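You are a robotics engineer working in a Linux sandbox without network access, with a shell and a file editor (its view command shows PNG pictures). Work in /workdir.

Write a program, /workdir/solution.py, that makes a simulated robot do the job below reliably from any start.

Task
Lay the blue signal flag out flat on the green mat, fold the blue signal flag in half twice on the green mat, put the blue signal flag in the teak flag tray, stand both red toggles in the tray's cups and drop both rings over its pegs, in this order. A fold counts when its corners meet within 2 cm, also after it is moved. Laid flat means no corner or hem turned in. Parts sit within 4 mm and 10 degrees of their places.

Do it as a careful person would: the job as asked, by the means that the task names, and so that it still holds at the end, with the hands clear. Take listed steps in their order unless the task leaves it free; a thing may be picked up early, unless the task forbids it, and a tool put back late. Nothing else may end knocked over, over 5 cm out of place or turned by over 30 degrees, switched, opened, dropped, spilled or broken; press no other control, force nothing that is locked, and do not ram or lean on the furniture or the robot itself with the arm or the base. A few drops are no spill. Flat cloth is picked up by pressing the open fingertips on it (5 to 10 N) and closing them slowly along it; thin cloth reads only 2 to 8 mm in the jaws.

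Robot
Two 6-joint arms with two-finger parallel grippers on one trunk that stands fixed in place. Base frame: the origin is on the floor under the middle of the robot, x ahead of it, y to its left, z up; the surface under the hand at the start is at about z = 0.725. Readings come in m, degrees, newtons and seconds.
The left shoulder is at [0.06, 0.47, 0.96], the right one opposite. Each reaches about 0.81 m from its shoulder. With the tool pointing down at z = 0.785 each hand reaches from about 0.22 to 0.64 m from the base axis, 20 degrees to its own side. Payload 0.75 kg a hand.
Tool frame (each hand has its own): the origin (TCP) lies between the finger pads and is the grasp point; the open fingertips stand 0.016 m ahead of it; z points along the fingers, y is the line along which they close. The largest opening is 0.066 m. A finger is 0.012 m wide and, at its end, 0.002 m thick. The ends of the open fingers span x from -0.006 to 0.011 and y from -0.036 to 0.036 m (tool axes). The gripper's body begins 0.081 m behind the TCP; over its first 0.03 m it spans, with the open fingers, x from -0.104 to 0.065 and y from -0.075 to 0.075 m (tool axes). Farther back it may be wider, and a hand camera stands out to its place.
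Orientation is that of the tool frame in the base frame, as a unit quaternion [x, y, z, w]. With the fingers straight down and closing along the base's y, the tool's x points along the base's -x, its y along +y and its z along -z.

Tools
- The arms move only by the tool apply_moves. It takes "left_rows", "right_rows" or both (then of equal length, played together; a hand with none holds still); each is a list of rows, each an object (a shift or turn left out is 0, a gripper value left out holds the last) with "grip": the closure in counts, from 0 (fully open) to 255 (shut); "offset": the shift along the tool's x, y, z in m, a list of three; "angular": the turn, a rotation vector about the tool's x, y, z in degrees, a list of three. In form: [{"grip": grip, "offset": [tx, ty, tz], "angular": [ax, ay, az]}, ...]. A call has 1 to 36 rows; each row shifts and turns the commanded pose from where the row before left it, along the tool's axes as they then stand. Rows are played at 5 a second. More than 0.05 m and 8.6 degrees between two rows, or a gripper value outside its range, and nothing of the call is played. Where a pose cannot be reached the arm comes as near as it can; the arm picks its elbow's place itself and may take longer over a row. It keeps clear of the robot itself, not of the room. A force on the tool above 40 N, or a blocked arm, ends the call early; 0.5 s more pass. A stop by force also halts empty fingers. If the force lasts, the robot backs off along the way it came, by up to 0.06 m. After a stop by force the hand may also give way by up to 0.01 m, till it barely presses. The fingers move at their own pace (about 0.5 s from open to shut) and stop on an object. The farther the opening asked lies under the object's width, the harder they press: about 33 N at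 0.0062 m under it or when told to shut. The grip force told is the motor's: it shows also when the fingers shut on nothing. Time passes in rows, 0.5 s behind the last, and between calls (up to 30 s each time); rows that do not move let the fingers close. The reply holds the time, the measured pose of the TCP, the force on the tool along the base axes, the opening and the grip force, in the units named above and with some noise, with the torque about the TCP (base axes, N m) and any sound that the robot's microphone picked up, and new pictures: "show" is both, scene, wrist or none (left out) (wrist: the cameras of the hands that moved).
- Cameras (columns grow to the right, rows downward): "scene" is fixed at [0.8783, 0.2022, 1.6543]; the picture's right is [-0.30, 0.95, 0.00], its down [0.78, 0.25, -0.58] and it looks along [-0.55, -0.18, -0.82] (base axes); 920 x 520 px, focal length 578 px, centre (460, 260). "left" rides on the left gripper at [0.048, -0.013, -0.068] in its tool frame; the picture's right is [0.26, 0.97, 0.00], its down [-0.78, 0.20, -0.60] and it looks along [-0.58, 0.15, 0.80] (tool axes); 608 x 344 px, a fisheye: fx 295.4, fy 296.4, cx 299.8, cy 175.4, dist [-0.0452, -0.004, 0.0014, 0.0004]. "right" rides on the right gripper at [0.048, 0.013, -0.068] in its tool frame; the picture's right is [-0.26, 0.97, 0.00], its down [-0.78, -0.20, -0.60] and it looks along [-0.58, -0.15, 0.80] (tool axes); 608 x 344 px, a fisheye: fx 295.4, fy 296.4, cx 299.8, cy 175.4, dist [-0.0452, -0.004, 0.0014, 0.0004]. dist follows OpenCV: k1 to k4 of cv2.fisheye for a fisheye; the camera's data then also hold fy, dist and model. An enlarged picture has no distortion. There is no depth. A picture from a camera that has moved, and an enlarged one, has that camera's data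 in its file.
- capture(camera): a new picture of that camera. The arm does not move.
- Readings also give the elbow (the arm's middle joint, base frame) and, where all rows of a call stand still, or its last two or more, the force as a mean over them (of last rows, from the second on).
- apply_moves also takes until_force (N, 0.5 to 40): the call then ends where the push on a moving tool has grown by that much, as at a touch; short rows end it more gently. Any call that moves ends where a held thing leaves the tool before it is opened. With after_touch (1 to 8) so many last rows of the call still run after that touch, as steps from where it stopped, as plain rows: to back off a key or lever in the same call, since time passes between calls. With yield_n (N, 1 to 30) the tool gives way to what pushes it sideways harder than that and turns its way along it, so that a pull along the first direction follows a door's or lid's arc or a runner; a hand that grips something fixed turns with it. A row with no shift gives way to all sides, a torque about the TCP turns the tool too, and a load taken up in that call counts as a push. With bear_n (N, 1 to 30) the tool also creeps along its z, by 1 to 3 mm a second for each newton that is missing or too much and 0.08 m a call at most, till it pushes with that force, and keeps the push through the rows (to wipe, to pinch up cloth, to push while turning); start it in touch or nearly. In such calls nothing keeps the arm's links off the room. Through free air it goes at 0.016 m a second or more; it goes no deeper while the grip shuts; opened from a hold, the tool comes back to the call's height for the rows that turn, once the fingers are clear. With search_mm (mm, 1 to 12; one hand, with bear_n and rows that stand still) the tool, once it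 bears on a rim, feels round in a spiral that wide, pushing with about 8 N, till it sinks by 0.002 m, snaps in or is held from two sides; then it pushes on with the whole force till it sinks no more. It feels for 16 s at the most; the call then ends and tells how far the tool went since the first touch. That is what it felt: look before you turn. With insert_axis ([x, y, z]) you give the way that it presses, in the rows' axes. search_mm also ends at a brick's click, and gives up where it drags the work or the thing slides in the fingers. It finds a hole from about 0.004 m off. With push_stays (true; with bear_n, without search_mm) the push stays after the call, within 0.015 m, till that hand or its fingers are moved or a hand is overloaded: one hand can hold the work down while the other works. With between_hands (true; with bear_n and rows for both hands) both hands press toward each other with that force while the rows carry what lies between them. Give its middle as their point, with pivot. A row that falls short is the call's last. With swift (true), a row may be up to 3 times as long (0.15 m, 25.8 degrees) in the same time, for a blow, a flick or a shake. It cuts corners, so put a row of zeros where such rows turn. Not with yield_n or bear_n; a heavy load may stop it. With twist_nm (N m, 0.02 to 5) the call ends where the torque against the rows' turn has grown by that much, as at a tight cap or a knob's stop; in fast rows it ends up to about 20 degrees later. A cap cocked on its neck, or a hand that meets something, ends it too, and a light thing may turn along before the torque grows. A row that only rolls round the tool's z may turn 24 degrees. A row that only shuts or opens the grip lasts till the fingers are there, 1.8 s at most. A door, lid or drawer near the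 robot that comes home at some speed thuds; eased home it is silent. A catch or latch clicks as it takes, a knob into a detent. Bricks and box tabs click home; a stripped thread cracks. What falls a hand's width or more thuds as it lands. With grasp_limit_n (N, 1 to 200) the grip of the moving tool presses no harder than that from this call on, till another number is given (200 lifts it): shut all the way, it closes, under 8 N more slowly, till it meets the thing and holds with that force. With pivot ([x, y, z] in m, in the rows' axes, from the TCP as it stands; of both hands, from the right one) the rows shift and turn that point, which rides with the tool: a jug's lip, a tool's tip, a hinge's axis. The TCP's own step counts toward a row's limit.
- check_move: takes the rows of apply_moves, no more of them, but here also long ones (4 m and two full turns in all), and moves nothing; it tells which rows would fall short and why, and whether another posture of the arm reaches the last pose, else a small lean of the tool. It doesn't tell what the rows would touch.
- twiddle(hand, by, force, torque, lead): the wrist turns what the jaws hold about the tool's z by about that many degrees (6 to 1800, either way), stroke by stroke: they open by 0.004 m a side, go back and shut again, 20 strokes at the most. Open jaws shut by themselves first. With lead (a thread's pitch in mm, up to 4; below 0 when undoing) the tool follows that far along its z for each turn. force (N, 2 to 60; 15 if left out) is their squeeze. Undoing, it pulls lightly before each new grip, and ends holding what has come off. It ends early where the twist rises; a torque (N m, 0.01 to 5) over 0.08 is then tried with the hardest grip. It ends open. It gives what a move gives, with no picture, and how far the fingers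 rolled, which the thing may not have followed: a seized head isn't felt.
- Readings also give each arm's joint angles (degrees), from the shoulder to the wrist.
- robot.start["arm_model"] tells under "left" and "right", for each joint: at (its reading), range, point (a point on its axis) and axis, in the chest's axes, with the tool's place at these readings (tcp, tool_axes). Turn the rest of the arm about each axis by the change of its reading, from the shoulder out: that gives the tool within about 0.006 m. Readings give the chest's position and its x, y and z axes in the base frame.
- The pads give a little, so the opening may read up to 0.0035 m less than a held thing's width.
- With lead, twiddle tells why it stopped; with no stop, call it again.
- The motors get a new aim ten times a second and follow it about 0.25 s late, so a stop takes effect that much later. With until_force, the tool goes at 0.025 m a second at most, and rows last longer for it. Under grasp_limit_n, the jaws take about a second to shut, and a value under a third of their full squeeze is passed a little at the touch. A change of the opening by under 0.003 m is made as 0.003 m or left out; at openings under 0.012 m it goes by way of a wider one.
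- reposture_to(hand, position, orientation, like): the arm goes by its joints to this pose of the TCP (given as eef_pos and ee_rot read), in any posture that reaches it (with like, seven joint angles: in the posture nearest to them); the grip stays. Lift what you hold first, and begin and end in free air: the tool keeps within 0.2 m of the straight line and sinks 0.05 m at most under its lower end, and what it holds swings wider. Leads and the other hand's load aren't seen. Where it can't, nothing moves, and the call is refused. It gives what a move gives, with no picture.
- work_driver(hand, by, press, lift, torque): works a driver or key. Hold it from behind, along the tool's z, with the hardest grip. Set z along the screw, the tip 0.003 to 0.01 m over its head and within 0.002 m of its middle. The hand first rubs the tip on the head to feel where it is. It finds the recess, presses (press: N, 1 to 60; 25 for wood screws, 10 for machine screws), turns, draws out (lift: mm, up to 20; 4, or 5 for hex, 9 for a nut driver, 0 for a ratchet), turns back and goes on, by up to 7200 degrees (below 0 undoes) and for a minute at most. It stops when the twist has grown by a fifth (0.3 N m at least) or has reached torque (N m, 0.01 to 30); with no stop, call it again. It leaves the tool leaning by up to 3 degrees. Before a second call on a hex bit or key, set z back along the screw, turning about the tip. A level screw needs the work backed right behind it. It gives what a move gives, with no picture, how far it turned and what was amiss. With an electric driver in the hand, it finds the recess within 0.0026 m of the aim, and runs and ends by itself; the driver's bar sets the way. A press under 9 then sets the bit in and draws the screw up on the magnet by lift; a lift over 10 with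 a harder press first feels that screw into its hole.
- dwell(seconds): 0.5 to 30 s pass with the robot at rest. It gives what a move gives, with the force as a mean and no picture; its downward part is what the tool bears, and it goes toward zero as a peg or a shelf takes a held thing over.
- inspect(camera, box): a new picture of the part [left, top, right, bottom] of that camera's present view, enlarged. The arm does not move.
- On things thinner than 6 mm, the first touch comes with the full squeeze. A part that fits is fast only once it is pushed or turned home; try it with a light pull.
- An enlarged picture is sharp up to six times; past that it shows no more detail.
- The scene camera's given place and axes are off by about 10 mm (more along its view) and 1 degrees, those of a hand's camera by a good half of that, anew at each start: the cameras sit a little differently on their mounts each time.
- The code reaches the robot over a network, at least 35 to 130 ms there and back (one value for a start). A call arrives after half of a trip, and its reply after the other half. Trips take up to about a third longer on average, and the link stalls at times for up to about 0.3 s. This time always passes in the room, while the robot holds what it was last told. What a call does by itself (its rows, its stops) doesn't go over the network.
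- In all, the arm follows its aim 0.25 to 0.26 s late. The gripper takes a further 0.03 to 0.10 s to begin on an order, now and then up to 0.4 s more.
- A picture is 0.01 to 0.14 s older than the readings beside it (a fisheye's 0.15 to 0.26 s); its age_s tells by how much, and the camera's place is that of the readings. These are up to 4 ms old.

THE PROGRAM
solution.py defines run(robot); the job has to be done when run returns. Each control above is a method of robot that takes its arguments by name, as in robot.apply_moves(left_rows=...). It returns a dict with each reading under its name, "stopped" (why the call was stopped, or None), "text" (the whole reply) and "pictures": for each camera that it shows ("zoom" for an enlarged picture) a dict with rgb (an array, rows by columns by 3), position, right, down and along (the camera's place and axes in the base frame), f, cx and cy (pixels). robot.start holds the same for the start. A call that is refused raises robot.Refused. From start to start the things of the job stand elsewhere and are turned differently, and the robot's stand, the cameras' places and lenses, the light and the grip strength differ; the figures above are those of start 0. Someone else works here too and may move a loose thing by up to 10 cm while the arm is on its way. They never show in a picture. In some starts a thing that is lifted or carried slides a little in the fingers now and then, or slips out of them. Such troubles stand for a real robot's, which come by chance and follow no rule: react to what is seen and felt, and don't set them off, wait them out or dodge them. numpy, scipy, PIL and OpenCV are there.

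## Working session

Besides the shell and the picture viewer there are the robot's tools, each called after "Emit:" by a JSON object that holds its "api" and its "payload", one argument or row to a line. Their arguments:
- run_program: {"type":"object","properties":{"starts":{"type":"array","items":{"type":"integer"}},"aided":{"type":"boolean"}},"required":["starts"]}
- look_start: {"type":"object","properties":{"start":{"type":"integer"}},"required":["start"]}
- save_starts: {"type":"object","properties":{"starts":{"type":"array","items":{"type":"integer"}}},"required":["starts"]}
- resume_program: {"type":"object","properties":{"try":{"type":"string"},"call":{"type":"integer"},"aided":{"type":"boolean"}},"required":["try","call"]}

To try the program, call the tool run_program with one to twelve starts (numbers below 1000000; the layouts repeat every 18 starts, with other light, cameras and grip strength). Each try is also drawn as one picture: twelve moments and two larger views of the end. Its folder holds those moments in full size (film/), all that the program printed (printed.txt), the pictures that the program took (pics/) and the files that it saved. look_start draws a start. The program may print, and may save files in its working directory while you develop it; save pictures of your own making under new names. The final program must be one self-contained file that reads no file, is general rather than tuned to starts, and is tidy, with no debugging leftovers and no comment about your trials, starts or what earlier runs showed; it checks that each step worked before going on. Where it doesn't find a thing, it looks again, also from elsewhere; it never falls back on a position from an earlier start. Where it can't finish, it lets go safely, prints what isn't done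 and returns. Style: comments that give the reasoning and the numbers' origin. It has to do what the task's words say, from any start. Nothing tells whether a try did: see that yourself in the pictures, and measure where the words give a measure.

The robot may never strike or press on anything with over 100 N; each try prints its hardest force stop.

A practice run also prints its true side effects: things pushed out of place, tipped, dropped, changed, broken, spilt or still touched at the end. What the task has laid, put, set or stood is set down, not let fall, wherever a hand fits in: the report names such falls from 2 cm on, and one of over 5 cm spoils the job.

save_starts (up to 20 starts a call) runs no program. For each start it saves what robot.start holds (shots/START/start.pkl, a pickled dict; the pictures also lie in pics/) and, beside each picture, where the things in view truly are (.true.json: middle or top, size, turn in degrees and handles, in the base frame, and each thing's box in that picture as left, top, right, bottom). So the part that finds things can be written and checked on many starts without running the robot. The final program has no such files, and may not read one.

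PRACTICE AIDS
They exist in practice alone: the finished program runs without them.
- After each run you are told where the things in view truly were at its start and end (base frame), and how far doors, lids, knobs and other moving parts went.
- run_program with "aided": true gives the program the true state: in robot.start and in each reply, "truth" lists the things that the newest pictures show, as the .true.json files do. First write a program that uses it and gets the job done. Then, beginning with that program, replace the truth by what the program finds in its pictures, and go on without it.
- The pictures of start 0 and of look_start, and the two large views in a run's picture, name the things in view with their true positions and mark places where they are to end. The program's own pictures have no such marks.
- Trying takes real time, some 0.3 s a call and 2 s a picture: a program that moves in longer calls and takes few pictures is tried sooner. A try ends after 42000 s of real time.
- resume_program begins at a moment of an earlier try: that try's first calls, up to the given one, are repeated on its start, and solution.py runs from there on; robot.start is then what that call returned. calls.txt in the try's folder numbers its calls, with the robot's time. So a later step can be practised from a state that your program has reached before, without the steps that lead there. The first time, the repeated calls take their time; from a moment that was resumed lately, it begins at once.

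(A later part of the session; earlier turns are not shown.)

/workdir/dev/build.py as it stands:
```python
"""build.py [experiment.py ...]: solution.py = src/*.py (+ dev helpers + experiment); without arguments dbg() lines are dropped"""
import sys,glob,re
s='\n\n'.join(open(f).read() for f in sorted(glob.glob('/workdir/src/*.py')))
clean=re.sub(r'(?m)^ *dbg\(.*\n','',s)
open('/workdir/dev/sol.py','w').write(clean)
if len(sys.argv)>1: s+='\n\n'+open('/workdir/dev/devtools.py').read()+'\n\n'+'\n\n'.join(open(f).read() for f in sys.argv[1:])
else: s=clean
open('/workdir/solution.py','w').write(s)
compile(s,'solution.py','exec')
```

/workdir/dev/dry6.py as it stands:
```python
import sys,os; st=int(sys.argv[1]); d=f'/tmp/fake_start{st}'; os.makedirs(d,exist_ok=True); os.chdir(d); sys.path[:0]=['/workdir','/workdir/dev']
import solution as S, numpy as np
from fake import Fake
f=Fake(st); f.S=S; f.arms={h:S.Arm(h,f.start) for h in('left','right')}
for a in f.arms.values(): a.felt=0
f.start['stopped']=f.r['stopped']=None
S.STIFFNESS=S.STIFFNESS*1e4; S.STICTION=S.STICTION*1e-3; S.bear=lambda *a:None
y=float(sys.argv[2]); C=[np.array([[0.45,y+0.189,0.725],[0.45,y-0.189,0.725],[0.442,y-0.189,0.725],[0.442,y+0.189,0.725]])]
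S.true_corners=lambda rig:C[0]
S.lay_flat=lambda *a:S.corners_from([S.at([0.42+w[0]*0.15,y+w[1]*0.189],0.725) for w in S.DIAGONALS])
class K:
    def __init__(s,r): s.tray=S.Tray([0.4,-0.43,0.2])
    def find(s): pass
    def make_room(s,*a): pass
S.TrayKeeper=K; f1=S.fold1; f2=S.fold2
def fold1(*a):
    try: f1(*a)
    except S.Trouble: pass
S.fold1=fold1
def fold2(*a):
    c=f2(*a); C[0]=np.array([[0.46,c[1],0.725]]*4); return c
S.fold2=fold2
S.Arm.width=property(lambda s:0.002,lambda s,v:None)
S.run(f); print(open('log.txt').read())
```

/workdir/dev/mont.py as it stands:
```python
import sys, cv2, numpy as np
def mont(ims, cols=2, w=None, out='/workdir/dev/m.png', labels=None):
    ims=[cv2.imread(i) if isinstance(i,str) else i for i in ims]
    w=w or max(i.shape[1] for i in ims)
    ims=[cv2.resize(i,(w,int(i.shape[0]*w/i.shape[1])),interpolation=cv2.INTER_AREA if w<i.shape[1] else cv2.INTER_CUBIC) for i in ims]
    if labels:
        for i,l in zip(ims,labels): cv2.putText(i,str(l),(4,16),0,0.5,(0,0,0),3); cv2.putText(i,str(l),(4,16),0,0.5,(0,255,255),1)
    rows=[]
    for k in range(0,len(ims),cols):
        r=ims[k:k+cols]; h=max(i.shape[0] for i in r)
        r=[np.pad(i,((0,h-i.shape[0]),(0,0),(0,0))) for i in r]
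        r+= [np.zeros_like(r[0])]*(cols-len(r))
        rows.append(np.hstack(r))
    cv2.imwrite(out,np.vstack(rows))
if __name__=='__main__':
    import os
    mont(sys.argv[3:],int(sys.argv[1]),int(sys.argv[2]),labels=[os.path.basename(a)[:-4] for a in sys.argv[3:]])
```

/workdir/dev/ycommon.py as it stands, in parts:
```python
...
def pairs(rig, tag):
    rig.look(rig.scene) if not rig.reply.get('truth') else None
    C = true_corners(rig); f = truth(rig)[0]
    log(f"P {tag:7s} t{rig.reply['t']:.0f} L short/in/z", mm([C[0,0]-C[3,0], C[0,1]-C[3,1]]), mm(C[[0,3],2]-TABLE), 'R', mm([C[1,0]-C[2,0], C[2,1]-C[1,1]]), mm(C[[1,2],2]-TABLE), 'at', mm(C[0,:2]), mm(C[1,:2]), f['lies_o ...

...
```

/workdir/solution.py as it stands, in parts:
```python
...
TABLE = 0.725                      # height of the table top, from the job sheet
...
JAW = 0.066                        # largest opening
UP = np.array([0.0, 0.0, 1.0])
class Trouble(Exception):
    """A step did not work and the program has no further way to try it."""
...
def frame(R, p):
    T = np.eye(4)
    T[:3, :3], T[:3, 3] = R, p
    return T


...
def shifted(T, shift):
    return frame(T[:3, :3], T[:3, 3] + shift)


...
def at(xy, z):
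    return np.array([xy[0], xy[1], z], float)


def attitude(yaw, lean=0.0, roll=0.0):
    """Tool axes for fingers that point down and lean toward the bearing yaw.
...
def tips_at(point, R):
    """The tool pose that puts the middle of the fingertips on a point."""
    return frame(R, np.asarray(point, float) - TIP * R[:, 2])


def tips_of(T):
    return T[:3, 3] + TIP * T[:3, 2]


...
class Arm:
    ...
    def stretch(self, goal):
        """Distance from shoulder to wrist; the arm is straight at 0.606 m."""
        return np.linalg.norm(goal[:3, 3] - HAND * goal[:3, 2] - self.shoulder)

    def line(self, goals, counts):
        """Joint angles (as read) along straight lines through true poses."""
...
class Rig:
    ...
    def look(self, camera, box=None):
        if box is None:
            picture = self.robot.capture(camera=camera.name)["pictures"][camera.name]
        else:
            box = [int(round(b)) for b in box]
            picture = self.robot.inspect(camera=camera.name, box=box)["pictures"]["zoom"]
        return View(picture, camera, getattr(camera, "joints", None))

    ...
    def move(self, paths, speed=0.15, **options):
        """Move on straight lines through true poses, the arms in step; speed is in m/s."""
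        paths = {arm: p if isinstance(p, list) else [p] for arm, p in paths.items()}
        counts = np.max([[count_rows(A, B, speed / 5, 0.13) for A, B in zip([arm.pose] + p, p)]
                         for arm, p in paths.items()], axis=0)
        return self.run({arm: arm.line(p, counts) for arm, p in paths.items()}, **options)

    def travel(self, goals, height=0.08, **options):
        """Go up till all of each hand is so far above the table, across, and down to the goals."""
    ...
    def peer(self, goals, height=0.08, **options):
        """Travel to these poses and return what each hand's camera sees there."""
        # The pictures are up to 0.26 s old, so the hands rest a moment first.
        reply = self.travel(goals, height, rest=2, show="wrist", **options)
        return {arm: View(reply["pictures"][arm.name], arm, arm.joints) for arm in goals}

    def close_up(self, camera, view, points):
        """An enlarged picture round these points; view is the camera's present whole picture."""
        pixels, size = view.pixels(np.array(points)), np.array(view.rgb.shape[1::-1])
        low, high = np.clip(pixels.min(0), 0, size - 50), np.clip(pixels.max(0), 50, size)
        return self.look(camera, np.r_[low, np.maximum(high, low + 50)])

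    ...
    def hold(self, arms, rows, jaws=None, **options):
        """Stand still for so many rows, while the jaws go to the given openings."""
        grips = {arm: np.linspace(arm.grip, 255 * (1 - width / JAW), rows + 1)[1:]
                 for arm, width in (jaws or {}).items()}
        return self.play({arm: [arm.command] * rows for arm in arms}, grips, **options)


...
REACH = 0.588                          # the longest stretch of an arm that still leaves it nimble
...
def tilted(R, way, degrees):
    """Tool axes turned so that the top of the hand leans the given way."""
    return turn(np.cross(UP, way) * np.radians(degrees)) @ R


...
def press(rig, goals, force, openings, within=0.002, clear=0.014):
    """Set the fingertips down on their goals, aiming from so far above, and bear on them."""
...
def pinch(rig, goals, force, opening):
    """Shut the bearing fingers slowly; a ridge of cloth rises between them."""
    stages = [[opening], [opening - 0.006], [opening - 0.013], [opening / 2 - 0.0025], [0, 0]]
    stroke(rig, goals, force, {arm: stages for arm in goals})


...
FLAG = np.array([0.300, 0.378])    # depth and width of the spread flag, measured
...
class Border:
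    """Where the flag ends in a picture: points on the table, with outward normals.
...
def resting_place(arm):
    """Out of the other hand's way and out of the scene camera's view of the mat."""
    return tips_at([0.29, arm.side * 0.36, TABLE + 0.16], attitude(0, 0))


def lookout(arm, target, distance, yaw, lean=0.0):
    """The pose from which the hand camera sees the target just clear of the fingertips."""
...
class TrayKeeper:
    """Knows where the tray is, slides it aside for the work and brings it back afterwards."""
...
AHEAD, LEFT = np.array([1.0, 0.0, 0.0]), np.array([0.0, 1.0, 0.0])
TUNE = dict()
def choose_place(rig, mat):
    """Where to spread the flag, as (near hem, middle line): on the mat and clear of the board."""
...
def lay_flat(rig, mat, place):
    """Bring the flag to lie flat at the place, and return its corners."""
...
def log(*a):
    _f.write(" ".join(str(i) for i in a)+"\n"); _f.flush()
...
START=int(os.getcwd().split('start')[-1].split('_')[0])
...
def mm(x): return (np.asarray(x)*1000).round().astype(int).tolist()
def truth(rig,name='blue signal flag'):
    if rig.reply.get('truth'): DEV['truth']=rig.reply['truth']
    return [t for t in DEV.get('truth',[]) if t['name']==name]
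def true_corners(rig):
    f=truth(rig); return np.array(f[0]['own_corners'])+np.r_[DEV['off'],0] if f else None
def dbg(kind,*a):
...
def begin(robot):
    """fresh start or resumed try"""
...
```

View /workdir/dev/m.png

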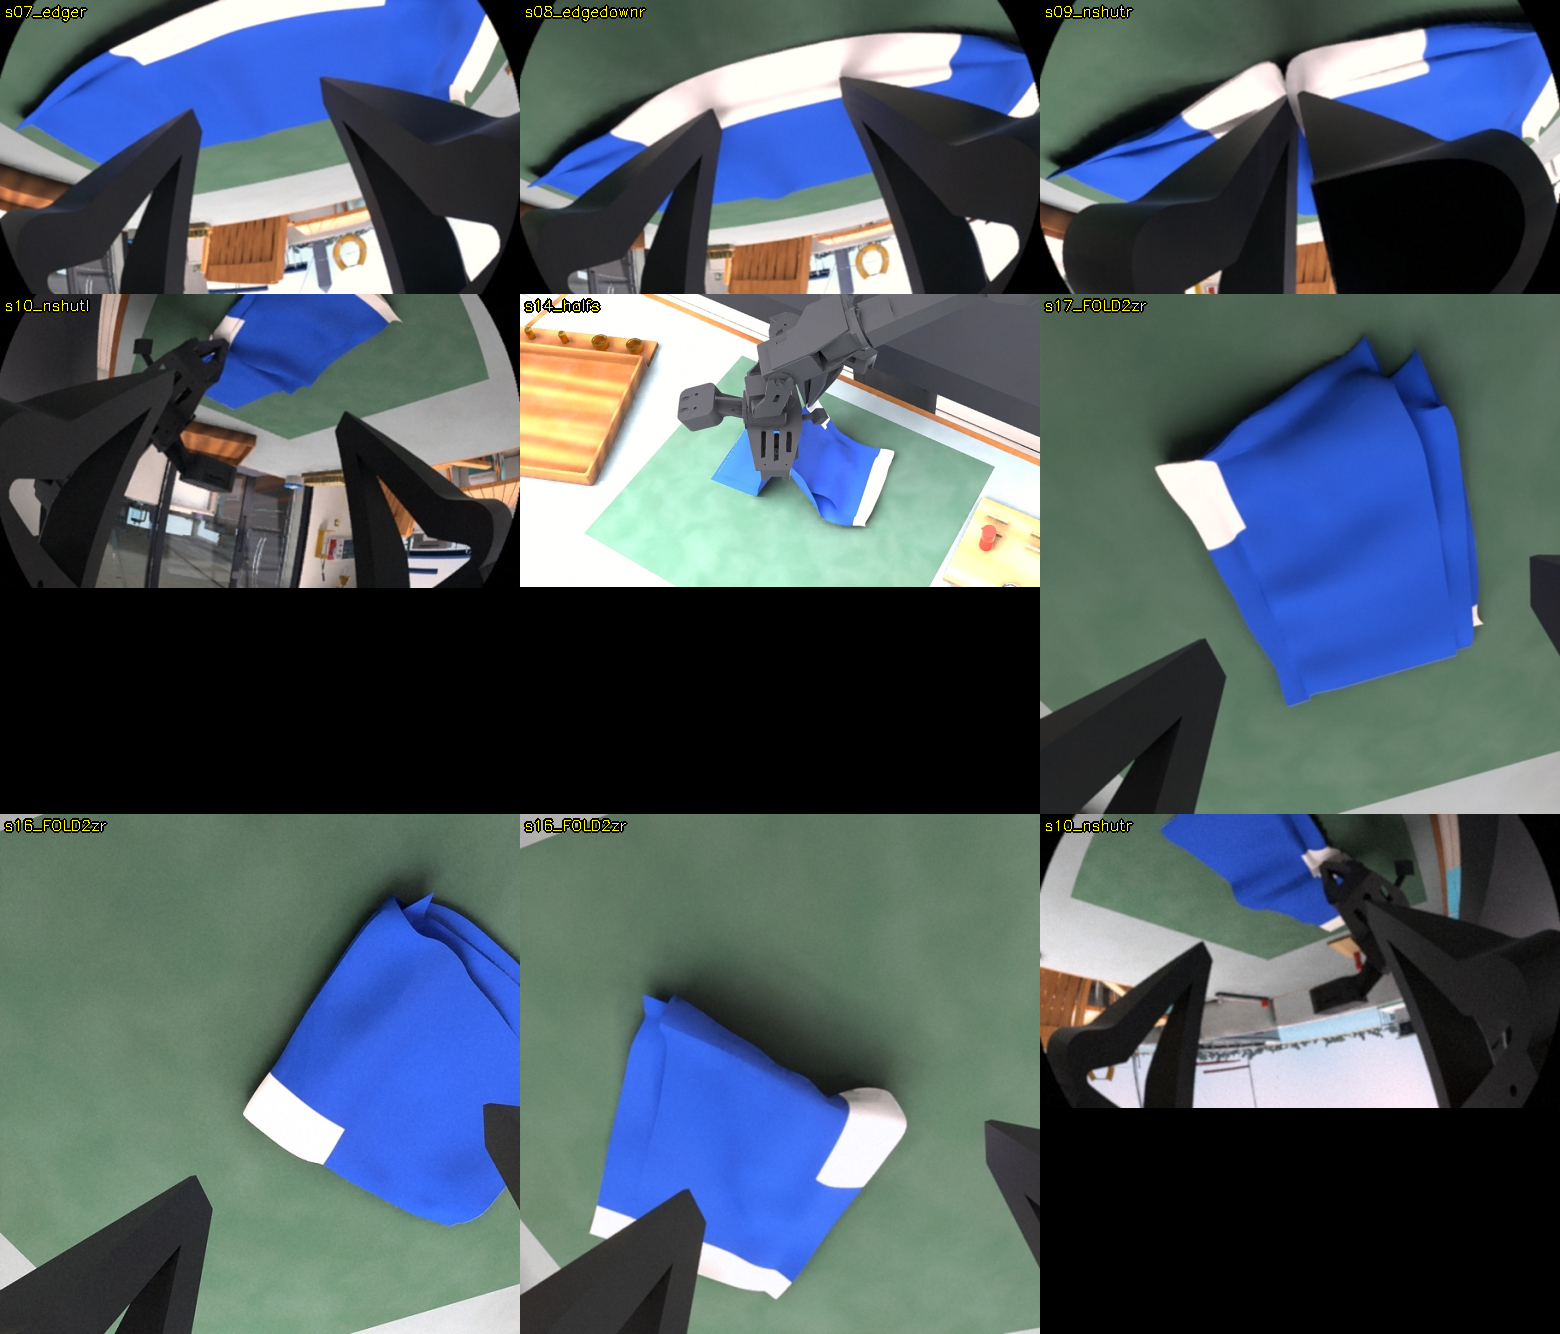

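```bash
cd /workdir && cat > dev/y8.py <<'EOF'
def shape(rig, tag):
    C = true_corners(rig); f = truth(rig)[0]; D = np.linalg.norm(C[:, None] - C, axis=2) * 1000; m = C.mean(0) * [1, 1, 0] + TABLE * UP
    log(f"Q {tag:7s} t{rig.reply['t']:.0f} MAX {D.max():.0f} at {mm(m[:2])} {mm(C - m)} open {f['lies_open']} top {f['top_z']}".replace(', ', ','), *[f"w{a.width*1000:.1f}" for a in rig.arms], (rig.reply['stopped'] or '')[:60])

def least(values, good):
    for v in values:
        if good(v): break
    return v

def aimed(rig, arm, T, force, opening, clear):
    aim = T
    for attempt in range(3):
        press(rig, {arm: aim}, force, {arm: opening}, 0.0012, clear)
        miss = (tips_of(arm.pose) - tips_of(T)) * [1, 1, 0]; log('   miss', arm.name[0], (miss[:2] * 1000).round(1))
        if attempt == 2 or (abs(miss[1]) < 0.0025 and abs(miss[0]) < 0.005): return
        aim = shifted(aim, -0.6 * miss); rig.run({arm: [arm.joints] * 2}, push={arm: -UP}); rig.move({arm: shifted(arm.pose, UP * 0.015)}, 0.04)

def fold2(rig, mat, arm):
    other = rig.left if arm is rig.right else rig.right; s = arm.side; o = TUNE['o2']
    C = true_corners(rig); y = C[:, 1].mean(); apex = at([C[:, 0].mean() - 0.141, y], TABLE)
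    v = rig.peer({arm: lookout(arm, apex + AHEAD * 0.05, 0.25, 0, -10), other: resting_place(other)}, jaws={a: JAW for a in rig.arms})[arm]; dbg('keep', rig, 'roll', v)
    B = Border(v, apex, 0.1, 0.0007, mat); P = B.points[(B.normals[:, 0] < -0.8) & (np.abs(B.points[:, 1] - y) < 0.05) & (np.abs(B.points[:, 0] - apex[0]) < 0.03)]
    if len(P) > 20:
        p = np.median(P, 0); x = p[0] + (v.eye[0] - p[0]) * 0.009 / (v.eye[2] - TABLE); log('   apex', mm(x - apex[0]), len(P), mm(v.eye)); apex[0] = x
    N = tips_at(apex + AHEAD * TUNE['depth'], attitude(0, TUNE['lean']))
    for attempt in range(2):
        rig.travel({arm: shifted(N, UP * 0.05)}, 0.05, jaws={arm: o})
        aimed(rig, arm, N, TUNE['f2'], o, 0.022); dbg('wrist', rig, 'down', arm)
        pinch(rig, {arm: N}, TUNE['f2'], o); rig.hold([arm], 1, show='both'); dbg('wrist', rig, 'shut', arm); shape(rig, 'near')
        if arm.width > 0.0005: break
        raise Trouble('no near pinch')
    l = 0.21; D = l + TUNE['run2']; x0, y0 = tips_of(arm.pose)[:2]; L = TUNE['lean']; L2 = TUNE['lean2']
    yend = mat.place[1] + s * 0.13; ystart = yend - s * (D + 0.02); x1 = mat.place[0] - 0.03
    def pose(x, y, h, lean, tilt):
        make = lambda t: tips_at([x, y, TABLE + h], tilted(attitude(0, lean), s * LEFT, t))
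        return make(least(range(int(tilt), 70, 2), lambda t: arm.stretch(make(t)) < REACH - 0.01))
    rig.run({arm: [arm.joints]}, push={arm: -UP})
    watch = frame(attitude(s * 60, 62), [0.33, -s * 0.33, TABLE + 0.13])
    rig.move({arm: [pose(x0, y0, 0.02, L, 0), pose(x0 + 0.01, y0, 0.09, L + (L2 - L) * 0.4, 0)]}, 0.08, rest=1, show='both'); shape(rig, 'half'); snap2(rig, 'half', [x0 + 0.05, y0])
    rig.move({arm: [pose(x0 + 0.02, y0, 0.17, L2, 0), pose(x0 + 0.02, y0, l + 0.035, L2, 0)]}, 0.08, rest=3, show='both'); shape(rig, 'hang'); snap2(rig, 'hang', [x0 + 0.05, y0])
    rig.move({arm: pose(x1, ystart, l + 0.03, L2, 35)}, 0.12, rest=4, show='both'); shape(rig, 'ready'); log('   tilt', np.degrees(np.arcsin(arm.pose[1, 2])).round(), 'stretch', mm(arm.stretch(arm.pose)))
    P = [pose(x1, ystart + s * D * u, h, L2, t) for u, h, t in ((0.38, l - 0.005, 28), (0.745, 0.53 * l, 20), (0.89, 0.33 * l, 14), (0.97, 0.03, 8), (1, 0.016, 4))]
    if TUNE['swift']: rig.run({arm: arm.line(P, [1] * len(P))}, swift=True, free=False)
    else: rig.move({arm: P}, 0.2)
    end = pose(x1, yend, 0.010, L2, 0)
    rig.move({arm: end}, 0.06, show='both'); shape(rig, 'laid')
    rig.hold([arm], 2, jaws={arm: 0.016})
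    rig.move({arm: shifted(end, -end[:3, 2] * 0.05)}, 0.08)
    c = at([x1, yend - s * 0.1], TABLE)
    v = rig.peer({arm: lookout(arm, c, 0.28, 0, -10)}, jaws={arm: JAW})[arm]; shape(rig, 'FOLD2'); log('   grip', mm(tips_of(end)[:2]))
    dbg('keep', rig, 'FOLD2z', rig.close_up(arm, v, [c + [x, y, 0] for x in (-0.14, 0.14) for y in (-0.14, 0.14)]))

def snap2(rig, tag, c):
    if 'sv' not in DEV: DEV['sv'] = rig.look(rig.scene)
    dbg('keep', rig, tag, rig.close_up(rig.scene, DEV['sv'], [[c[0] + x, c[1] + y, TABLE + z] for x in (-0.1, 0.1) for y in (-0.18, 0.18) for z in (0, 0.2)]))

@guarded
def run(robot):
    rig,mat=begin(robot); k=ORDER.index(START)
    TUNE.update(open1=0.044,f1=9.0,run=0.1,bias=0.0035,o2=[0.044,0.044,0.06][k%3],depth=[0.022,0.03][k%2],lean=[25,25,10][k//4],lean2=[25,0][k//2%2],f2=9.0,run2=0.07,swift=k%6!=5)
    log('mode',*[f'{a}={b}' for a,b in TUNE.items()][4:])
    keeper=TrayKeeper(rig)
    if rig.reply['t']<1:
        rig.travel({arm: resting_place(arm) for arm in rig.arms})
        place=choose_place(rig,mat)
        keeper.find(); keeper.make_room(0.32,place[1]-FLAG[1]/2-0.012)
        corners=lay_flat(rig,mat,place)
        ends=fold1(rig,corners,place,0.33)
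    pairs(rig,'FOLD1')
    if np.ptp(true_corners(rig)[:,0])>0.04: raise Trouble('fold 1')
    fold2(rig,mat,rig.right if mat.place[1]<0.02 else rig.left)
ORDER=[216,217,218,219,220,221,222,223,224,228,230,232]
EOF
python3 dev/build.py dev/ycommon.py dev/y8.py && python3 dev/lint.py solution.py; for s in "216 0" "217 -0.045" "228 0.07" "230 -0.07"; do python3 dev/dry6.py $s 2>&1 | grep -E "UNREACH|Error|tilt|unreach|Trace|TROUB" | head -5; done
```

```text
   tilt 42.0 stretch 574
Traceback (most recent call last):
TypeError: 'NoneType' object is not subscriptable
   tilt 33.0 stretch 577
Traceback (most recent call last):
TypeError: 'NoneType' object is not subscriptable
   tilt -31.0 stretch 507
Traceback (most recent call last):
TypeError: 'NoneType' object is not subscriptable
   tilt 41.0 stretch 577
Traceback (most recent call last):
TypeError: 'NoneType' object is not subscriptable
```

Emit:
{"api": "run_program", "payload": {
  "starts": [216,217,218,219,220,221,222,223,224,228,230,232],
  "aided": true
}}

```text
start 216: the program ran to its end; ended at 102 s after 79 calls; force stops 0; side effects: none; picture: runs/035_start216/film.png
truly, at the start (base frame, m): blue signal flag middle [0.416, 0.02, 0.732], its own corners [[0.277, 0.141, 0.725], [0.268, -0.113, 0.736], [0.568, -0.105, 0.725], [0.572, 0.09, 0.727]], 63% lying open; green mat top [0.415, 0.005, 0.725], turned -90.0 degrees; teak flag tray inside top [0.408, -0.359, 0.731], turned -66.0 degrees; teak flag tray middle [0.385, -0.369, 0.741], turned -66.0 degrees; flag toggle middle [0.268, 0.445, 0.747], turned 27.0 degrees; halyard ring middle [0.282, 0.4, 0.735], turned -65.0 degrees; flag toggle middle [0.329, 0.341, 0.756], turned -42.0 degrees; halyard ring middle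 [0.374, 0.336, 0.737], turned -177.0 degrees; toggle board middle [0.314, 0.325, 0.733], turned -98.0 degrees
truly, at the end (base frame, m): blue signal flag middle [0.385, -0.044, 0.732], its own corners [[0.406, 0.072, 0.734], [0.391, 0.06, 0.725], [0.441, 0.043, 0.726], [0.43, 0.059, 0.738]], 22% lying open; green mat top [0.415, 0.005, 0.725], turned -90.0 degrees; teak flag tray inside top [0.424, -0.431, 0.731], turned -66.0 degrees; teak flag tray middle [0.401, -0.442, 0.741], turned -66.0 degrees; flag toggle middle [0.268, 0.445, 0.747], turned 27.0 degrees; halyard ring middle [0.282, 0.4, 0.735], turned -65.0 degrees; flag toggle middle [0.329, 0.341, 0.756], turned -42.0 degrees; halyard ring middle [0.374, 0.336, 0.737], turned -177.0 degrees; toggle board middle [0.314, 0.325, 0.733], turned -98.0 degrees

start 217: the program ran to its end; ended at 105 s after 81 calls; force stops 0; side effects: none; picture: runs/035_start217/film.png
truly, at the start (base frame, m): blue signal flag middle [0.466, -0.03, 0.732], its own corners [[0.327, 0.091, 0.725], [0.318, -0.163, 0.736], [0.618, -0.155, 0.725], [0.622, 0.04, 0.727]], 63% lying open; green mat top [0.465, -0.045, 0.725], turned -90.0 degrees; teak flag tray inside top [0.512, -0.373, 0.731], turned -96.0 degrees; teak flag tray middle [0.487, -0.371, 0.741], turned -96.0 degrees; flag toggle middle [0.302, 0.32, 0.734], turned 84.0 degrees; halyard ring middle [0.382, 0.382, 0.728], turned -20.0 degrees; flag toggle middle [0.498, 0.3, 0.734], turned -92.0 degrees; halyard ring middle [0.351, 0.215, 0.737], turned 100.0 degrees; toggle board middle [0.394, 0.277, 0.733], turned -94.0 degrees
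truly, at the end (base frame, m): blue signal flag middle [0.43, -0.088, 0.735], its own corners [[0.413, 0.038, 0.728], [0.361, 0.014, 0.728], [0.475, 0.005, 0.726], [0.496, 0.0, 0.735]], 27% lying open; green mat top [0.465, -0.045, 0.725], turned -90.0 degrees; teak flag tray inside top [0.5, -0.445, 0.731], turned -98.0 degrees; teak flag tray middle [0.476, -0.441, 0.741], turned -98.0 degrees; flag toggle middle [0.302, 0.32, 0.734], turned 84.0 degrees; halyard ring middle [0.382, 0.382, 0.728], turned -20.0 degrees; flag toggle middle [0.498, 0.3, 0.734], turned -92.0 degrees; halyard ring middle [0.351, 0.215, 0.737], turned 100.0 degrees; toggle board middle [0.394, 0.277, 0.733], turned -94.0 degrees

start 218: the program ran to its end; ended at 99 s after 71 calls; force stops 0; side effects: none; picture: runs/035_start218/film.png
truly, at the start (base frame, m): blue signal flag middle [0.416, 0.07, 0.732], its own corners [[0.277, 0.191, 0.725], [0.268, -0.063, 0.736], [0.568, -0.055, 0.725], [0.572, 0.14, 0.727]], 63% lying open; green mat top [0.415, 0.055, 0.725], turned -90.0 degrees; teak flag tray inside top [0.47, -0.278, 0.731], turned -106.0 degrees; teak flag tray middle [0.446, -0.271, 0.741], turned -106.0 degrees; flag toggle middle [0.272, 0.475, 0.747], turned -56.0 degrees; halyard ring middle [0.261, 0.421, 0.728], turned -168.0 degrees; flag toggle middle [0.381, 0.326, 0.756], turned -105.0 degrees; halyard ring middle [0.289, 0.363, 0.737], turned -153.0 degrees; toggle board middle [0.35, 0.385, 0.733], turned -90.0 degrees
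truly, at the end (base frame, m): blue signal flag middle [0.393, 0.103, 0.732], its own corners [[0.398, -0.013, 0.725], [0.396, -0.011, 0.726], [0.443, 0.005, 0.725], [0.416, -0.002, 0.727]], 25% lying open; green mat top [0.415, 0.055, 0.725], turned -90.0 degrees; teak flag tray inside top [0.466, -0.418, 0.731], turned -106.0 degrees; teak flag tray middle [0.442, -0.411, 0.741], turned -106.0 degrees; flag toggle middle [0.272, 0.475, 0.747], turned -56.0 degrees; halyard ring middle [0.261, 0.421, 0.728], turned -168.0 degrees; flag toggle middle [0.381, 0.326, 0.756], turned -105.0 degrees; halyard ring middle [0.289, 0.363, 0.737], turned -153.0 degrees; toggle board middle [0.35, 0.385, 0.733], turned -90.0 degrees

start 219: the program ran to its end; ended at 95 s after 73 calls; force stops 0; side effects: none; picture: runs/035_start219/film.png
truly, at the start (base frame, m): blue signal flag middle [0.416, -0.03, 0.732], its own corners [[0.277, 0.091, 0.725], [0.268, -0.163, 0.736], [0.568, -0.155, 0.725], [0.572, 0.04, 0.727]], 63% lying open; green mat top [0.415, -0.045, 0.725], turned -90.0 degrees; teak flag tray inside top [0.394, -0.436, 0.731], turned -101.0 degrees; teak flag tray middle [0.369, -0.431, 0.741], turned -101.0 degrees; flag toggle middle [0.297, 0.31, 0.734], turned -86.0 degrees; halyard ring middle [0.353, 0.386, 0.728], turned -95.0 degrees; flag toggle middle [0.429, 0.309, 0.756], turned 125.0 degrees; halyard ring middle [0.327, 0.241, 0.737], turned 90.0 degrees; toggle board middle [0.389, 0.27, 0.733], turned -91.0 degrees
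truly, at the end (base frame, m): blue signal flag middle [0.379, -0.101, 0.73], its own corners [[0.407, 0.016, 0.728], [0.385, 0.008, 0.726], [0.392, 0.002, 0.725], [0.416, 0.006, 0.738]], 25% lying open; green mat top [0.415, -0.045, 0.725], turned -90.0 degrees; teak flag tray inside top [0.429, -0.447, 0.731], turned -101.0 degrees; teak flag tray middle [0.404, -0.442, 0.741], turned -101.0 degrees; flag toggle middle [0.297, 0.31, 0.734], turned -86.0 degrees; halyard ring middle [0.353, 0.386, 0.728], turned -95.0 degrees; flag toggle middle [0.429, 0.309, 0.756], turned 125.0 degrees; halyard ring middle [0.327, 0.241, 0.737], turned 90.0 degrees; toggle board middle [0.389, 0.27, 0.733], turned -91.0 degrees

start 220: the program ran to its end; ended at 95 s after 70 calls; force stops 0; side effects: none; picture: runs/035_start220/film.png
truly, at the start (base frame, m): blue signal flag middle [0.416, -0.03, 0.732], its own corners [[0.277, 0.091, 0.725], [0.268, -0.163, 0.736], [0.568, -0.155, 0.725], [0.572, 0.04, 0.727]], 63% lying open; green mat top [0.415, -0.045, 0.725], turned -90.0 degrees; teak flag tray inside top [0.422, -0.342, 0.731], turned -88.0 degrees; teak flag tray middle [0.397, -0.343, 0.741], turned -88.0 degrees; flag toggle middle [0.364, 0.338, 0.756], turned -177.0 degrees; halyard ring middle [0.373, 0.386, 0.728], turned -152.0 degrees; flag toggle middle [0.33, 0.276, 0.756], turned 63.0 degrees; halyard ring middle [0.31, 0.213, 0.737], turned 137.0 degrees; toggle board middle [0.345, 0.278, 0.733], turned -84.0 degrees
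truly, at the end (base frame, m): blue signal flag middle [0.406, -0.104, 0.732], its own corners [[0.453, 0.002, 0.731], [0.445, -0.001, 0.729], [0.473, -0.018, 0.726], [0.448, -0.005, 0.736]], 23% lying open; green mat top [0.415, -0.045, 0.725], turned -90.0 degrees; teak flag tray inside top [0.421, -0.419, 0.731], turned -89.0 degrees; teak flag tray middle [0.396, -0.419, 0.741], turned -89.0 degrees; flag toggle middle [0.364, 0.338, 0.756], turned -177.0 degrees; halyard ring middle [0.373, 0.386, 0.728], turned -152.0 degrees; flag toggle middle [0.33, 0.276, 0.756], turned 63.0 degrees; halyard ring middle [0.31, 0.213, 0.737], turned 137.0 degrees; toggle board middle [0.345, 0.278, 0.733], turned -84.0 degrees

start 221: the program ran to its end; ended at 99 s after 73 calls; force stops 0; side effects: none; picture: runs/035_start221/film.png
truly, at the start (base frame, m): blue signal flag middle [0.416, -0.03, 0.732], its own corners [[0.277, 0.091, 0.725], [0.268, -0.163, 0.736], [0.568, -0.155, 0.725], [0.572, 0.04, 0.727]], 63% lying open; green mat top [0.415, -0.045, 0.725], turned -90.0 degrees; teak flag tray inside top [0.41, -0.312, 0.731], turned -85.0 degrees; teak flag tray middle [0.385, -0.314, 0.741], turned -85.0 degrees; flag toggle middle [0.276, 0.396, 0.747], turned 141.0 degrees; halyard ring middle [0.334, 0.378, 0.728], turned -102.0 degrees; flag toggle middle [0.368, 0.281, 0.756], turned 175.0 degrees; halyard ring middle [0.416, 0.356, 0.734], turned -18.0 degrees; toggle board middle [0.35, 0.285, 0.733], turned -90.0 degrees
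truly, at the end (base frame, m): blue signal flag middle [0.4, -0.106, 0.732], its own corners [[0.435, 0.002, 0.728], [0.456, -0.014, 0.725], [0.473, -0.061, 0.725], [0.437, -0.002, 0.737]], 22% lying open; green mat top [0.415, -0.045, 0.725], turned -90.0 degrees; teak flag tray inside top [0.416, -0.413, 0.731], turned -86.0 degrees; teak flag tray middle [0.391, -0.414, 0.741], turned -86.0 degrees; flag toggle middle [0.276, 0.396, 0.747], turned 141.0 degrees; halyard ring middle [0.334, 0.378, 0.728], turned -102.0 degrees; flag toggle middle [0.368, 0.281, 0.756], turned 175.0 degrees; halyard ring middle [0.416, 0.356, 0.734], turned -18.0 degrees; toggle board middle [0.35, 0.285, 0.733], turned -90.0 degrees

start 222: the program ran to its end; ended at 92 s after 72 calls; force stops 0; side effects: none; picture: runs/035_start222/film.png
truly, at the start (base frame, m): blue signal flag middle [0.416, -0.03, 0.732], its own corners [[0.277, 0.091, 0.725], [0.268, -0.163, 0.736], [0.568, -0.155, 0.725], [0.572, 0.04, 0.727]], 63% lying open; green mat top [0.415, -0.045, 0.725], turned -90.0 degrees; teak flag tray inside top [0.438, -0.355, 0.731], turned -107.0 degrees; teak flag tray middle [0.414, -0.348, 0.741], turned -107.0 degrees; flag toggle middle [0.255, 0.336, 0.734], turned 96.0 degrees; halyard ring middle [0.384, 0.367, 0.728], turned 154.0 degrees; flag toggle middle [0.446, 0.286, 0.734], turned 96.0 degrees; halyard ring middle [0.39, 0.223, 0.737], turned 133.0 degrees; toggle board middle [0.35, 0.285, 0.733], turned -90.0 degrees
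truly, at the end (base frame, m): blue signal flag middle [0.373, -0.092, 0.731], its own corners [[0.391, 0.024, 0.729], [0.35, 0.017, 0.73], [0.391, 0.013, 0.725], [0.396, 0.015, 0.737]], 24% lying open; green mat top [0.415, -0.045, 0.725], turned -90.0 degrees; teak flag tray inside top [0.44, -0.459, 0.731], turned -107.0 degrees; teak flag tray middle [0.416, -0.451, 0.741], turned -107.0 degrees; flag toggle middle [0.255, 0.336, 0.734], turned 96.0 degrees; halyard ring middle [0.384, 0.367, 0.728], turned 154.0 degrees; flag toggle middle [0.446, 0.286, 0.734], turned 96.0 degrees; halyard ring middle [0.39, 0.223, 0.737], turned 133.0 degrees; toggle board middle [0.35, 0.285, 0.733], turned -90.0 degrees

start 223: the program ran to its end; ended at 91 s after 69 calls; force stops 0; side effects: none; picture: runs/035_start223/film.png
truly, at the start (base frame, m): blue signal flag middle [0.416, 0.07, 0.733], its own corners [[0.277, 0.192, 0.725], [0.267, -0.061, 0.735], [0.565, -0.05, 0.743], [0.572, 0.14, 0.727]], 62% lying open; green mat top [0.415, 0.055, 0.725], turned -90.0 degrees; teak flag tray inside top [0.468, -0.207, 0.731], turned -70.0 degrees; teak flag tray middle [0.445, -0.216, 0.741], turned -70.0 degrees; flag toggle middle [0.323, 0.516, 0.747], turned -12.0 degrees; halyard ring middle [0.268, 0.481, 0.728], turned -68.0 degrees; flag toggle middle [0.355, 0.326, 0.756], turned 142.0 degrees; halyard ring middle [0.403, 0.383, 0.737], turned -159.0 degrees; toggle board middle [0.352, 0.358, 0.733], turned -88.0 degrees
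truly, at the end (base frame, m): blue signal flag middle [0.371, 0.11, 0.732], its own corners [[0.37, -0.005, 0.727], [0.398, 0.005, 0.738], [0.422, 0.016, 0.735], [0.4, 0.042, 0.725]], 22% lying open; green mat top [0.415, 0.055, 0.725], turned -90.0 degrees; teak flag tray inside top [0.475, -0.37, 0.731], turned -70.0 degrees; teak flag tray middle [0.451, -0.379, 0.741], turned -70.0 degrees; flag toggle middle [0.323, 0.516, 0.747], turned -12.0 degrees; halyard ring middle [0.268, 0.481, 0.728], turned -68.0 degrees; flag toggle middle [0.355, 0.326, 0.756], turned 142.0 degrees; halyard ring middle [0.403, 0.383, 0.737], turned -159.0 degrees; toggle board middle [0.352, 0.358, 0.733], turned -88.0 degrees

start 224: the program ran to its end; ended at 100 s after 74 calls; force stops 0; side effects: none; picture: runs/035_start224/film.png
truly, at the start (base frame, m): blue signal flag middle [0.416, -0.03, 0.732], its own corners [[0.277, 0.091, 0.725], [0.268, -0.163, 0.736], [0.568, -0.155, 0.725], [0.572, 0.04, 0.727]], 63% lying open; green mat top [0.415, -0.045, 0.725], turned -90.0 degrees; teak flag tray inside top [0.459, -0.347, 0.731], turned -100.0 degrees; teak flag tray middle [0.434, -0.343, 0.741], turned -100.0 degrees; flag toggle middle [0.34, 0.346, 0.756], turned -167.0 degrees; halyard ring middle [0.254, 0.368, 0.728], turned -29.0 degrees; flag toggle middle [0.36, 0.224, 0.756], turned -50.0 degrees; halyard ring middle [0.286, 0.218, 0.735], turned -90.0 degrees; toggle board middle [0.35, 0.285, 0.733], turned -90.0 degrees
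truly, at the end (base frame, m): blue signal flag middle [0.427, -0.106, 0.733], its own corners [[0.484, -0.001, 0.728], [0.468, -0.007, 0.726], [0.509, -0.036, 0.728], [0.476, -0.007, 0.74]], 24% lying open; green mat top [0.415, -0.045, 0.725], turned -90.0 degrees; teak flag tray inside top [0.459, -0.44, 0.731], turned -99.0 degrees; teak flag tray middle [0.434, -0.436, 0.741], turned -99.0 degrees; flag toggle middle [0.34, 0.346, 0.756], turned -167.0 degrees; halyard ring middle [0.254, 0.368, 0.728], turned -29.0 degrees; flag toggle middle [0.36, 0.224, 0.756], turned -50.0 degrees; halyard ring middle [0.286, 0.218, 0.735], turned -90.0 degrees; toggle board middle [0.35, 0.285, 0.733], turned -90.0 degrees

start 228: the program ran to its end; ended at 97 s after 73 calls; force stops 0; side effects: none; picture: runs/035_start228/film.png
truly, at the start (base frame, m): blue signal flag middle [0.416, 0.12, 0.732], its own corners [[0.277, 0.241, 0.725], [0.268, -0.013, 0.736], [0.568, -0.005, 0.725], [0.572, 0.19, 0.727]], 63% lying open; green mat top [0.415, 0.105, 0.725], turned -90.0 degrees; teak flag tray inside top [0.432, -0.278, 0.731], turned -93.0 degrees; teak flag tray middle [0.407, -0.277, 0.741], turned -93.0 degrees; flag toggle middle [0.259, 0.498, 0.747], turned 37.0 degrees; halyard ring middle [0.362, 0.527, 0.728], turned -75.0 degrees; flag toggle middle [0.326, 0.372, 0.756], turned 173.0 degrees; halyard ring middle [0.32, 0.439, 0.737], turned 144.0 degrees; toggle board middle [0.35, 0.435, 0.733], turned -90.0 degrees
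truly, at the end (base frame, m): blue signal flag middle [0.411, 0.167, 0.73], its own corners [[0.466, 0.074, 0.725], [0.454, 0.087, 0.727], [0.476, 0.073, 0.725], [0.469, 0.078, 0.725]], 21% lying open; green mat top [0.415, 0.105, 0.725], turned -90.0 degrees; teak flag tray inside top [0.427, -0.339, 0.731], turned -93.0 degrees; teak flag tray middle [0.402, -0.337, 0.741], turned -93.0 degrees; flag toggle middle [0.259, 0.498, 0.747], turned 37.0 degrees; halyard ring middle [0.362, 0.527, 0.728], turned -75.0 degrees; flag toggle middle [0.326, 0.372, 0.756], turned 173.0 degrees; halyard ring middle [0.32, 0.439, 0.737], turned 144.0 degrees; toggle board middle [0.35, 0.435, 0.733], turned -90.0 degrees

start 230: the program ran to its end; ended at 99 s after 73 calls; force stops 0; side effects: none; picture: runs/035_start230/film.png
truly, at the start (base frame, m): blue signal flag middle [0.466, -0.08, 0.732], its own corners [[0.327, 0.041, 0.725], [0.318, -0.213, 0.736], [0.618, -0.205, 0.725], [0.622, -0.01, 0.727]], 63% lying open; green mat top [0.465, -0.095, 0.725], turned -90.0 degrees; teak flag tray inside top [0.493, -0.411, 0.731], turned -72.0 degrees; teak flag tray middle [0.469, -0.418, 0.741], turned -72.0 degrees; flag toggle middle [0.437, 0.36, 0.747], turned -60.0 degrees; halyard ring middle [0.351, 0.316, 0.728], turned 21.0 degrees; flag toggle middle [0.305, 0.219, 0.734], turned 82.0 degrees; halyard ring middle [0.39, 0.246, 0.741], turned 167.0 degrees; toggle board middle [0.4, 0.235, 0.733], turned -90.0 degrees
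truly, at the end (base frame, m): blue signal flag middle [0.428, -0.138, 0.735], its own corners [[0.425, -0.016, 0.728], [0.366, -0.035, 0.728], [0.45, -0.035, 0.725], [0.48, -0.04, 0.736]], 28% lying open; green mat top [0.465, -0.095, 0.725], turned -90.0 degrees; teak flag tray inside top [0.486, -0.45, 0.731], turned -73.0 degrees; teak flag tray middle [0.462, -0.457, 0.741], turned -73.0 degrees; flag toggle middle [0.437, 0.36, 0.747], turned -60.0 degrees; halyard ring middle [0.351, 0.316, 0.728], turned 21.0 degrees; flag toggle middle [0.305, 0.219, 0.734], turned 82.0 degrees; halyard ring middle [0.39, 0.246, 0.741], turned 167.0 degrees; toggle board middle [0.4, 0.235, 0.733], turned -90.0 degrees

start 232: the program ran to its end; ended at 99 s after 73 calls; force stops 0; side effects: none; picture: runs/035_start232/film.png
truly, at the start (base frame, m): blue signal flag middle [0.416, 0.12, 0.732], its own corners [[0.277, 0.241, 0.725], [0.268, -0.013, 0.736], [0.568, -0.005, 0.725], [0.572, 0.19, 0.727]], 63% lying open; green mat top [0.415, 0.105, 0.725], turned -90.0 degrees; teak flag tray inside top [0.39, -0.242, 0.731], turned -84.0 degrees; teak flag tray middle [0.365, -0.245, 0.741], turned -84.0 degrees; flag toggle middle [0.323, 0.539, 0.747], turned 119.0 degrees; halyard ring middle [0.299, 0.465, 0.742], turned 133.0 degrees; flag toggle middle [0.326, 0.34, 0.734], turned 2.0 degrees; halyard ring middle [0.318, 0.403, 0.744], turned -90.0 degrees; toggle board middle [0.35, 0.435, 0.733], turned -90.0 degrees
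truly, at the end (base frame, m): blue signal flag middle [0.394, 0.177, 0.733], its own corners [[0.438, 0.079, 0.725], [0.421, 0.081, 0.725], [0.444, 0.061, 0.725], [0.425, 0.209, 0.728]], 23% lying open; green mat top [0.415, 0.105, 0.725], turned -90.0 degrees; teak flag tray inside top [0.411, -0.336, 0.731], turned -83.0 degrees; teak flag tray middle [0.387, -0.339, 0.741], turned -83.0 degrees; flag toggle middle [0.323, 0.539, 0.747], turned 119.0 degrees; halyard ring middle [0.299, 0.465, 0.742], turned 133.0 degrees; flag toggle middle [0.326, 0.34, 0.734], turned 2.0 degrees; halyard ring middle [0.318, 0.403, 0.744], turned -90.0 degrees; toggle board middle [0.35, 0.435, 0.733], turned -90.0 degrees
```

```bash
cd /workdir; for d in runs/035_*; do echo ${d#runs/035_} $(grep -E "^mode" $d/log.txt| cut -c6-) $(grep apex $d/log.txt | cut -c1-14); grep -E "^P FOLD1" $d/log.txt | cut -c15-80;  grep -E "^Q (hang|FOLD2)|TROUBLE" $d/log.txt | sed 's/at \[[^]]*\] //; s/ open.*//' | cut -c1-100; done; python3 dev/mont.py 4 400 runs/035_start*/*FOLD2z*
```

```text
start216 o2=0.044 depth=0.022 lean=25 lean2=25 f2=9.0 run2=0.07 swift=True apex 21 138
L short/in/z [-4, 6] [4, 16] R [-2, 1] [0, 0] at [440, 187] [431, 
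Q hang    t91 MAX 71 [[-7,13,44],[-27,-16,49],[18,-33,65],[18,37,64]]
Q FOLD2   t102 MAX 53 [[-11,13,9],[-26,2,0],[24,-16,1],[13,1,13]]
start217 o2=0.044 depth=0.03 lean=25 lean2=25 f2=9.0 run2=0.07 swift=True apex 5 104
L short/in/z [1, 7] [3, 12] R [0, 0] [0, 1] at [451, 175] [441, -2
Q hang    t94 MAX 78 [[-6,5,41],[-33,-4,46],[18,-39,62],[20,38,71]]
Q FOLD2   t105 MAX 136 [[-23,24,3],[-75,0,3],[39,-9,1],[60,-14,10]]
start218 o2=0.06 depth=0.022 lean=25 lean2=0 f2=9.0 run2=0.07 swift=True
L short/in/z [-2, 6] [3, 15] R [-4, 0] [0, 0] at [450, 210] [445, 
Q hang    t88 MAX 53 [[-15,1,39],[-18,-19,45],[31,-12,57],[2,31,51]]
Q FOLD2   t98 MAX 50 [[-15,-8,0],[-17,-6,1],[30,10,0],[3,3,2]]
start219 o2=0.044 depth=0.03 lean=25 lean2=0 f2=9.0 run2=0.07 swift=True apex 4 143
L short/in/z [1, 8] [3, 11] R [6, -1] [0, 0] at [449, 177] [445, -
Q hang    t85 MAX 55 [[-2,1,47],[-10,-7,51],[0,-24,52],[11,29,63]]
Q FOLD2   t95 MAX 33 [[7,8,3],[-15,0,1],[-8,-6,0],[16,-2,13]]
start220 o2=0.044 depth=0.022 lean=25 lean2=25 f2=9.0 run2=0.07 swift=True apex 20 30
L short/in/z [2, 6] [3, 10] R [0, -1] [0, 0] at [449, 172] [447, -
Q hang    t84 MAX 54 [[-6,-2,59],[-2,-3,64],[15,-22,73],[-7,26,74]]
Q FOLD2   t95 MAX 33 [[-2,8,6],[-10,4,4],[18,-12,1],[-7,0,11]]
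start221 o2=0.06 depth=0.03 lean=25 lean2=25 f2=9.0 run2=0.07 swift=False apex 11 143
L short/in/z [-3, 9] [3, 18] R [-4, 1] [0, 0] at [441, 175] [439, 
Q hang    t86 MAX 67 [[-17,8,59],[5,-5,69],[23,-31,76],[-11,27,70]]
Q FOLD2   t99 MAX 74 [[-15,21,3],[6,5,0],[23,-42,0],[-13,17,12]]
start222 o2=0.044 depth=0.022 lean=25 lean2=0 f2=9.0 run2=0.07 swift=True apex 5 109
L short/in/z [2, 3] [3, 12] R [-6, 2] [0, 0] at [449, 175] [444, -
Q hang    t82 MAX 68 [[-3,6,46],[-15,-7,48],[14,-33,52],[3,34,59]]
Q FOLD2   t92 MAX 47 [[9,7,4],[-32,0,5],[9,-4,0],[14,-2,12]]
start223 o2=0.044 depth=0.03 lean=25 lean2=0 f2=9.0 run2=0.07 swift=True apex 26 140
L short/in/z [-4, 15] [2, 15] R [1, 2] [0, 1] at [435, 206] [436, 
Q hang    t81 MAX 53 [[-29,-14,53],[8,-5,62],[19,0,70],[2,20,73]]
Q FOLD2   t91 MAX 57 [[-27,-20,2],[1,-10,13],[25,1,10],[3,28,0]]
start224 o2=0.06 depth=0.022 lean=10 lean2=25 f2=9.0 run2=0.07 swift=True apex 5 109
L short/in/z [3, 3] [3, 11] R [-7, 3] [0, 0] at [449, 174] [442, -
Q hang    t88 MAX 105 [[-6,35,65],[-4,-21,66],[26,-54,85],[-18,41,73]]
Q FOLD2   t100 MAX 50 [[0,12,3],[-16,6,1],[25,-23,3],[-8,6,15]]
start228 o2=0.044 depth=0.03 lean=10 lean2=25 f2=9.0 run2=0.07 swift=True apex 28 119
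L short/in/z [-5, 7] [2, 15] R [-17, -18] [0, 0] at [436, 259] [41
Q hang    t86 MAX 31 [[1,3,76],[-15,-5,96],[11,-14,83],[3,16,86]]
Q FOLD2   t97 MAX 26 [[0,-4,0],[-12,9,2],[10,-5,0],[3,0,0]]
start230 o2=0.044 depth=0.022 lean=10 lean2=0 f2=9.0 run2=0.07 swift=True apex 3 143
L short/in/z [7, 5] [3, 13] R [1, 2] [0, 1] at [454, 126] [439, -2
Q hang    t88 MAX 86 [[-5,4,37],[-42,-13,39],[22,-26,54],[25,36,62]]
Q FOLD2   t99 MAX 114 [[-5,16,3],[-64,-4,3],[20,-4,0],[50,-8,11]]
start232 o2=0.06 depth=0.03 lean=10 lean2=0 f2=9.0 run2=0.07 swift=False apex 9 140
L short/in/z [-3, 8] [3, 13] R [-8, 1] [0, 0] at [450, 266] [441, 
Q hang    t87 MAX 68 [[4,9,70],[-12,-5,61],[-1,-33,59],[10,30,82]]
Q FOLD2   t99 MAX 149 [[6,-28,0],[-11,-26,0],[12,-46,0],[-7,102,3]]
```

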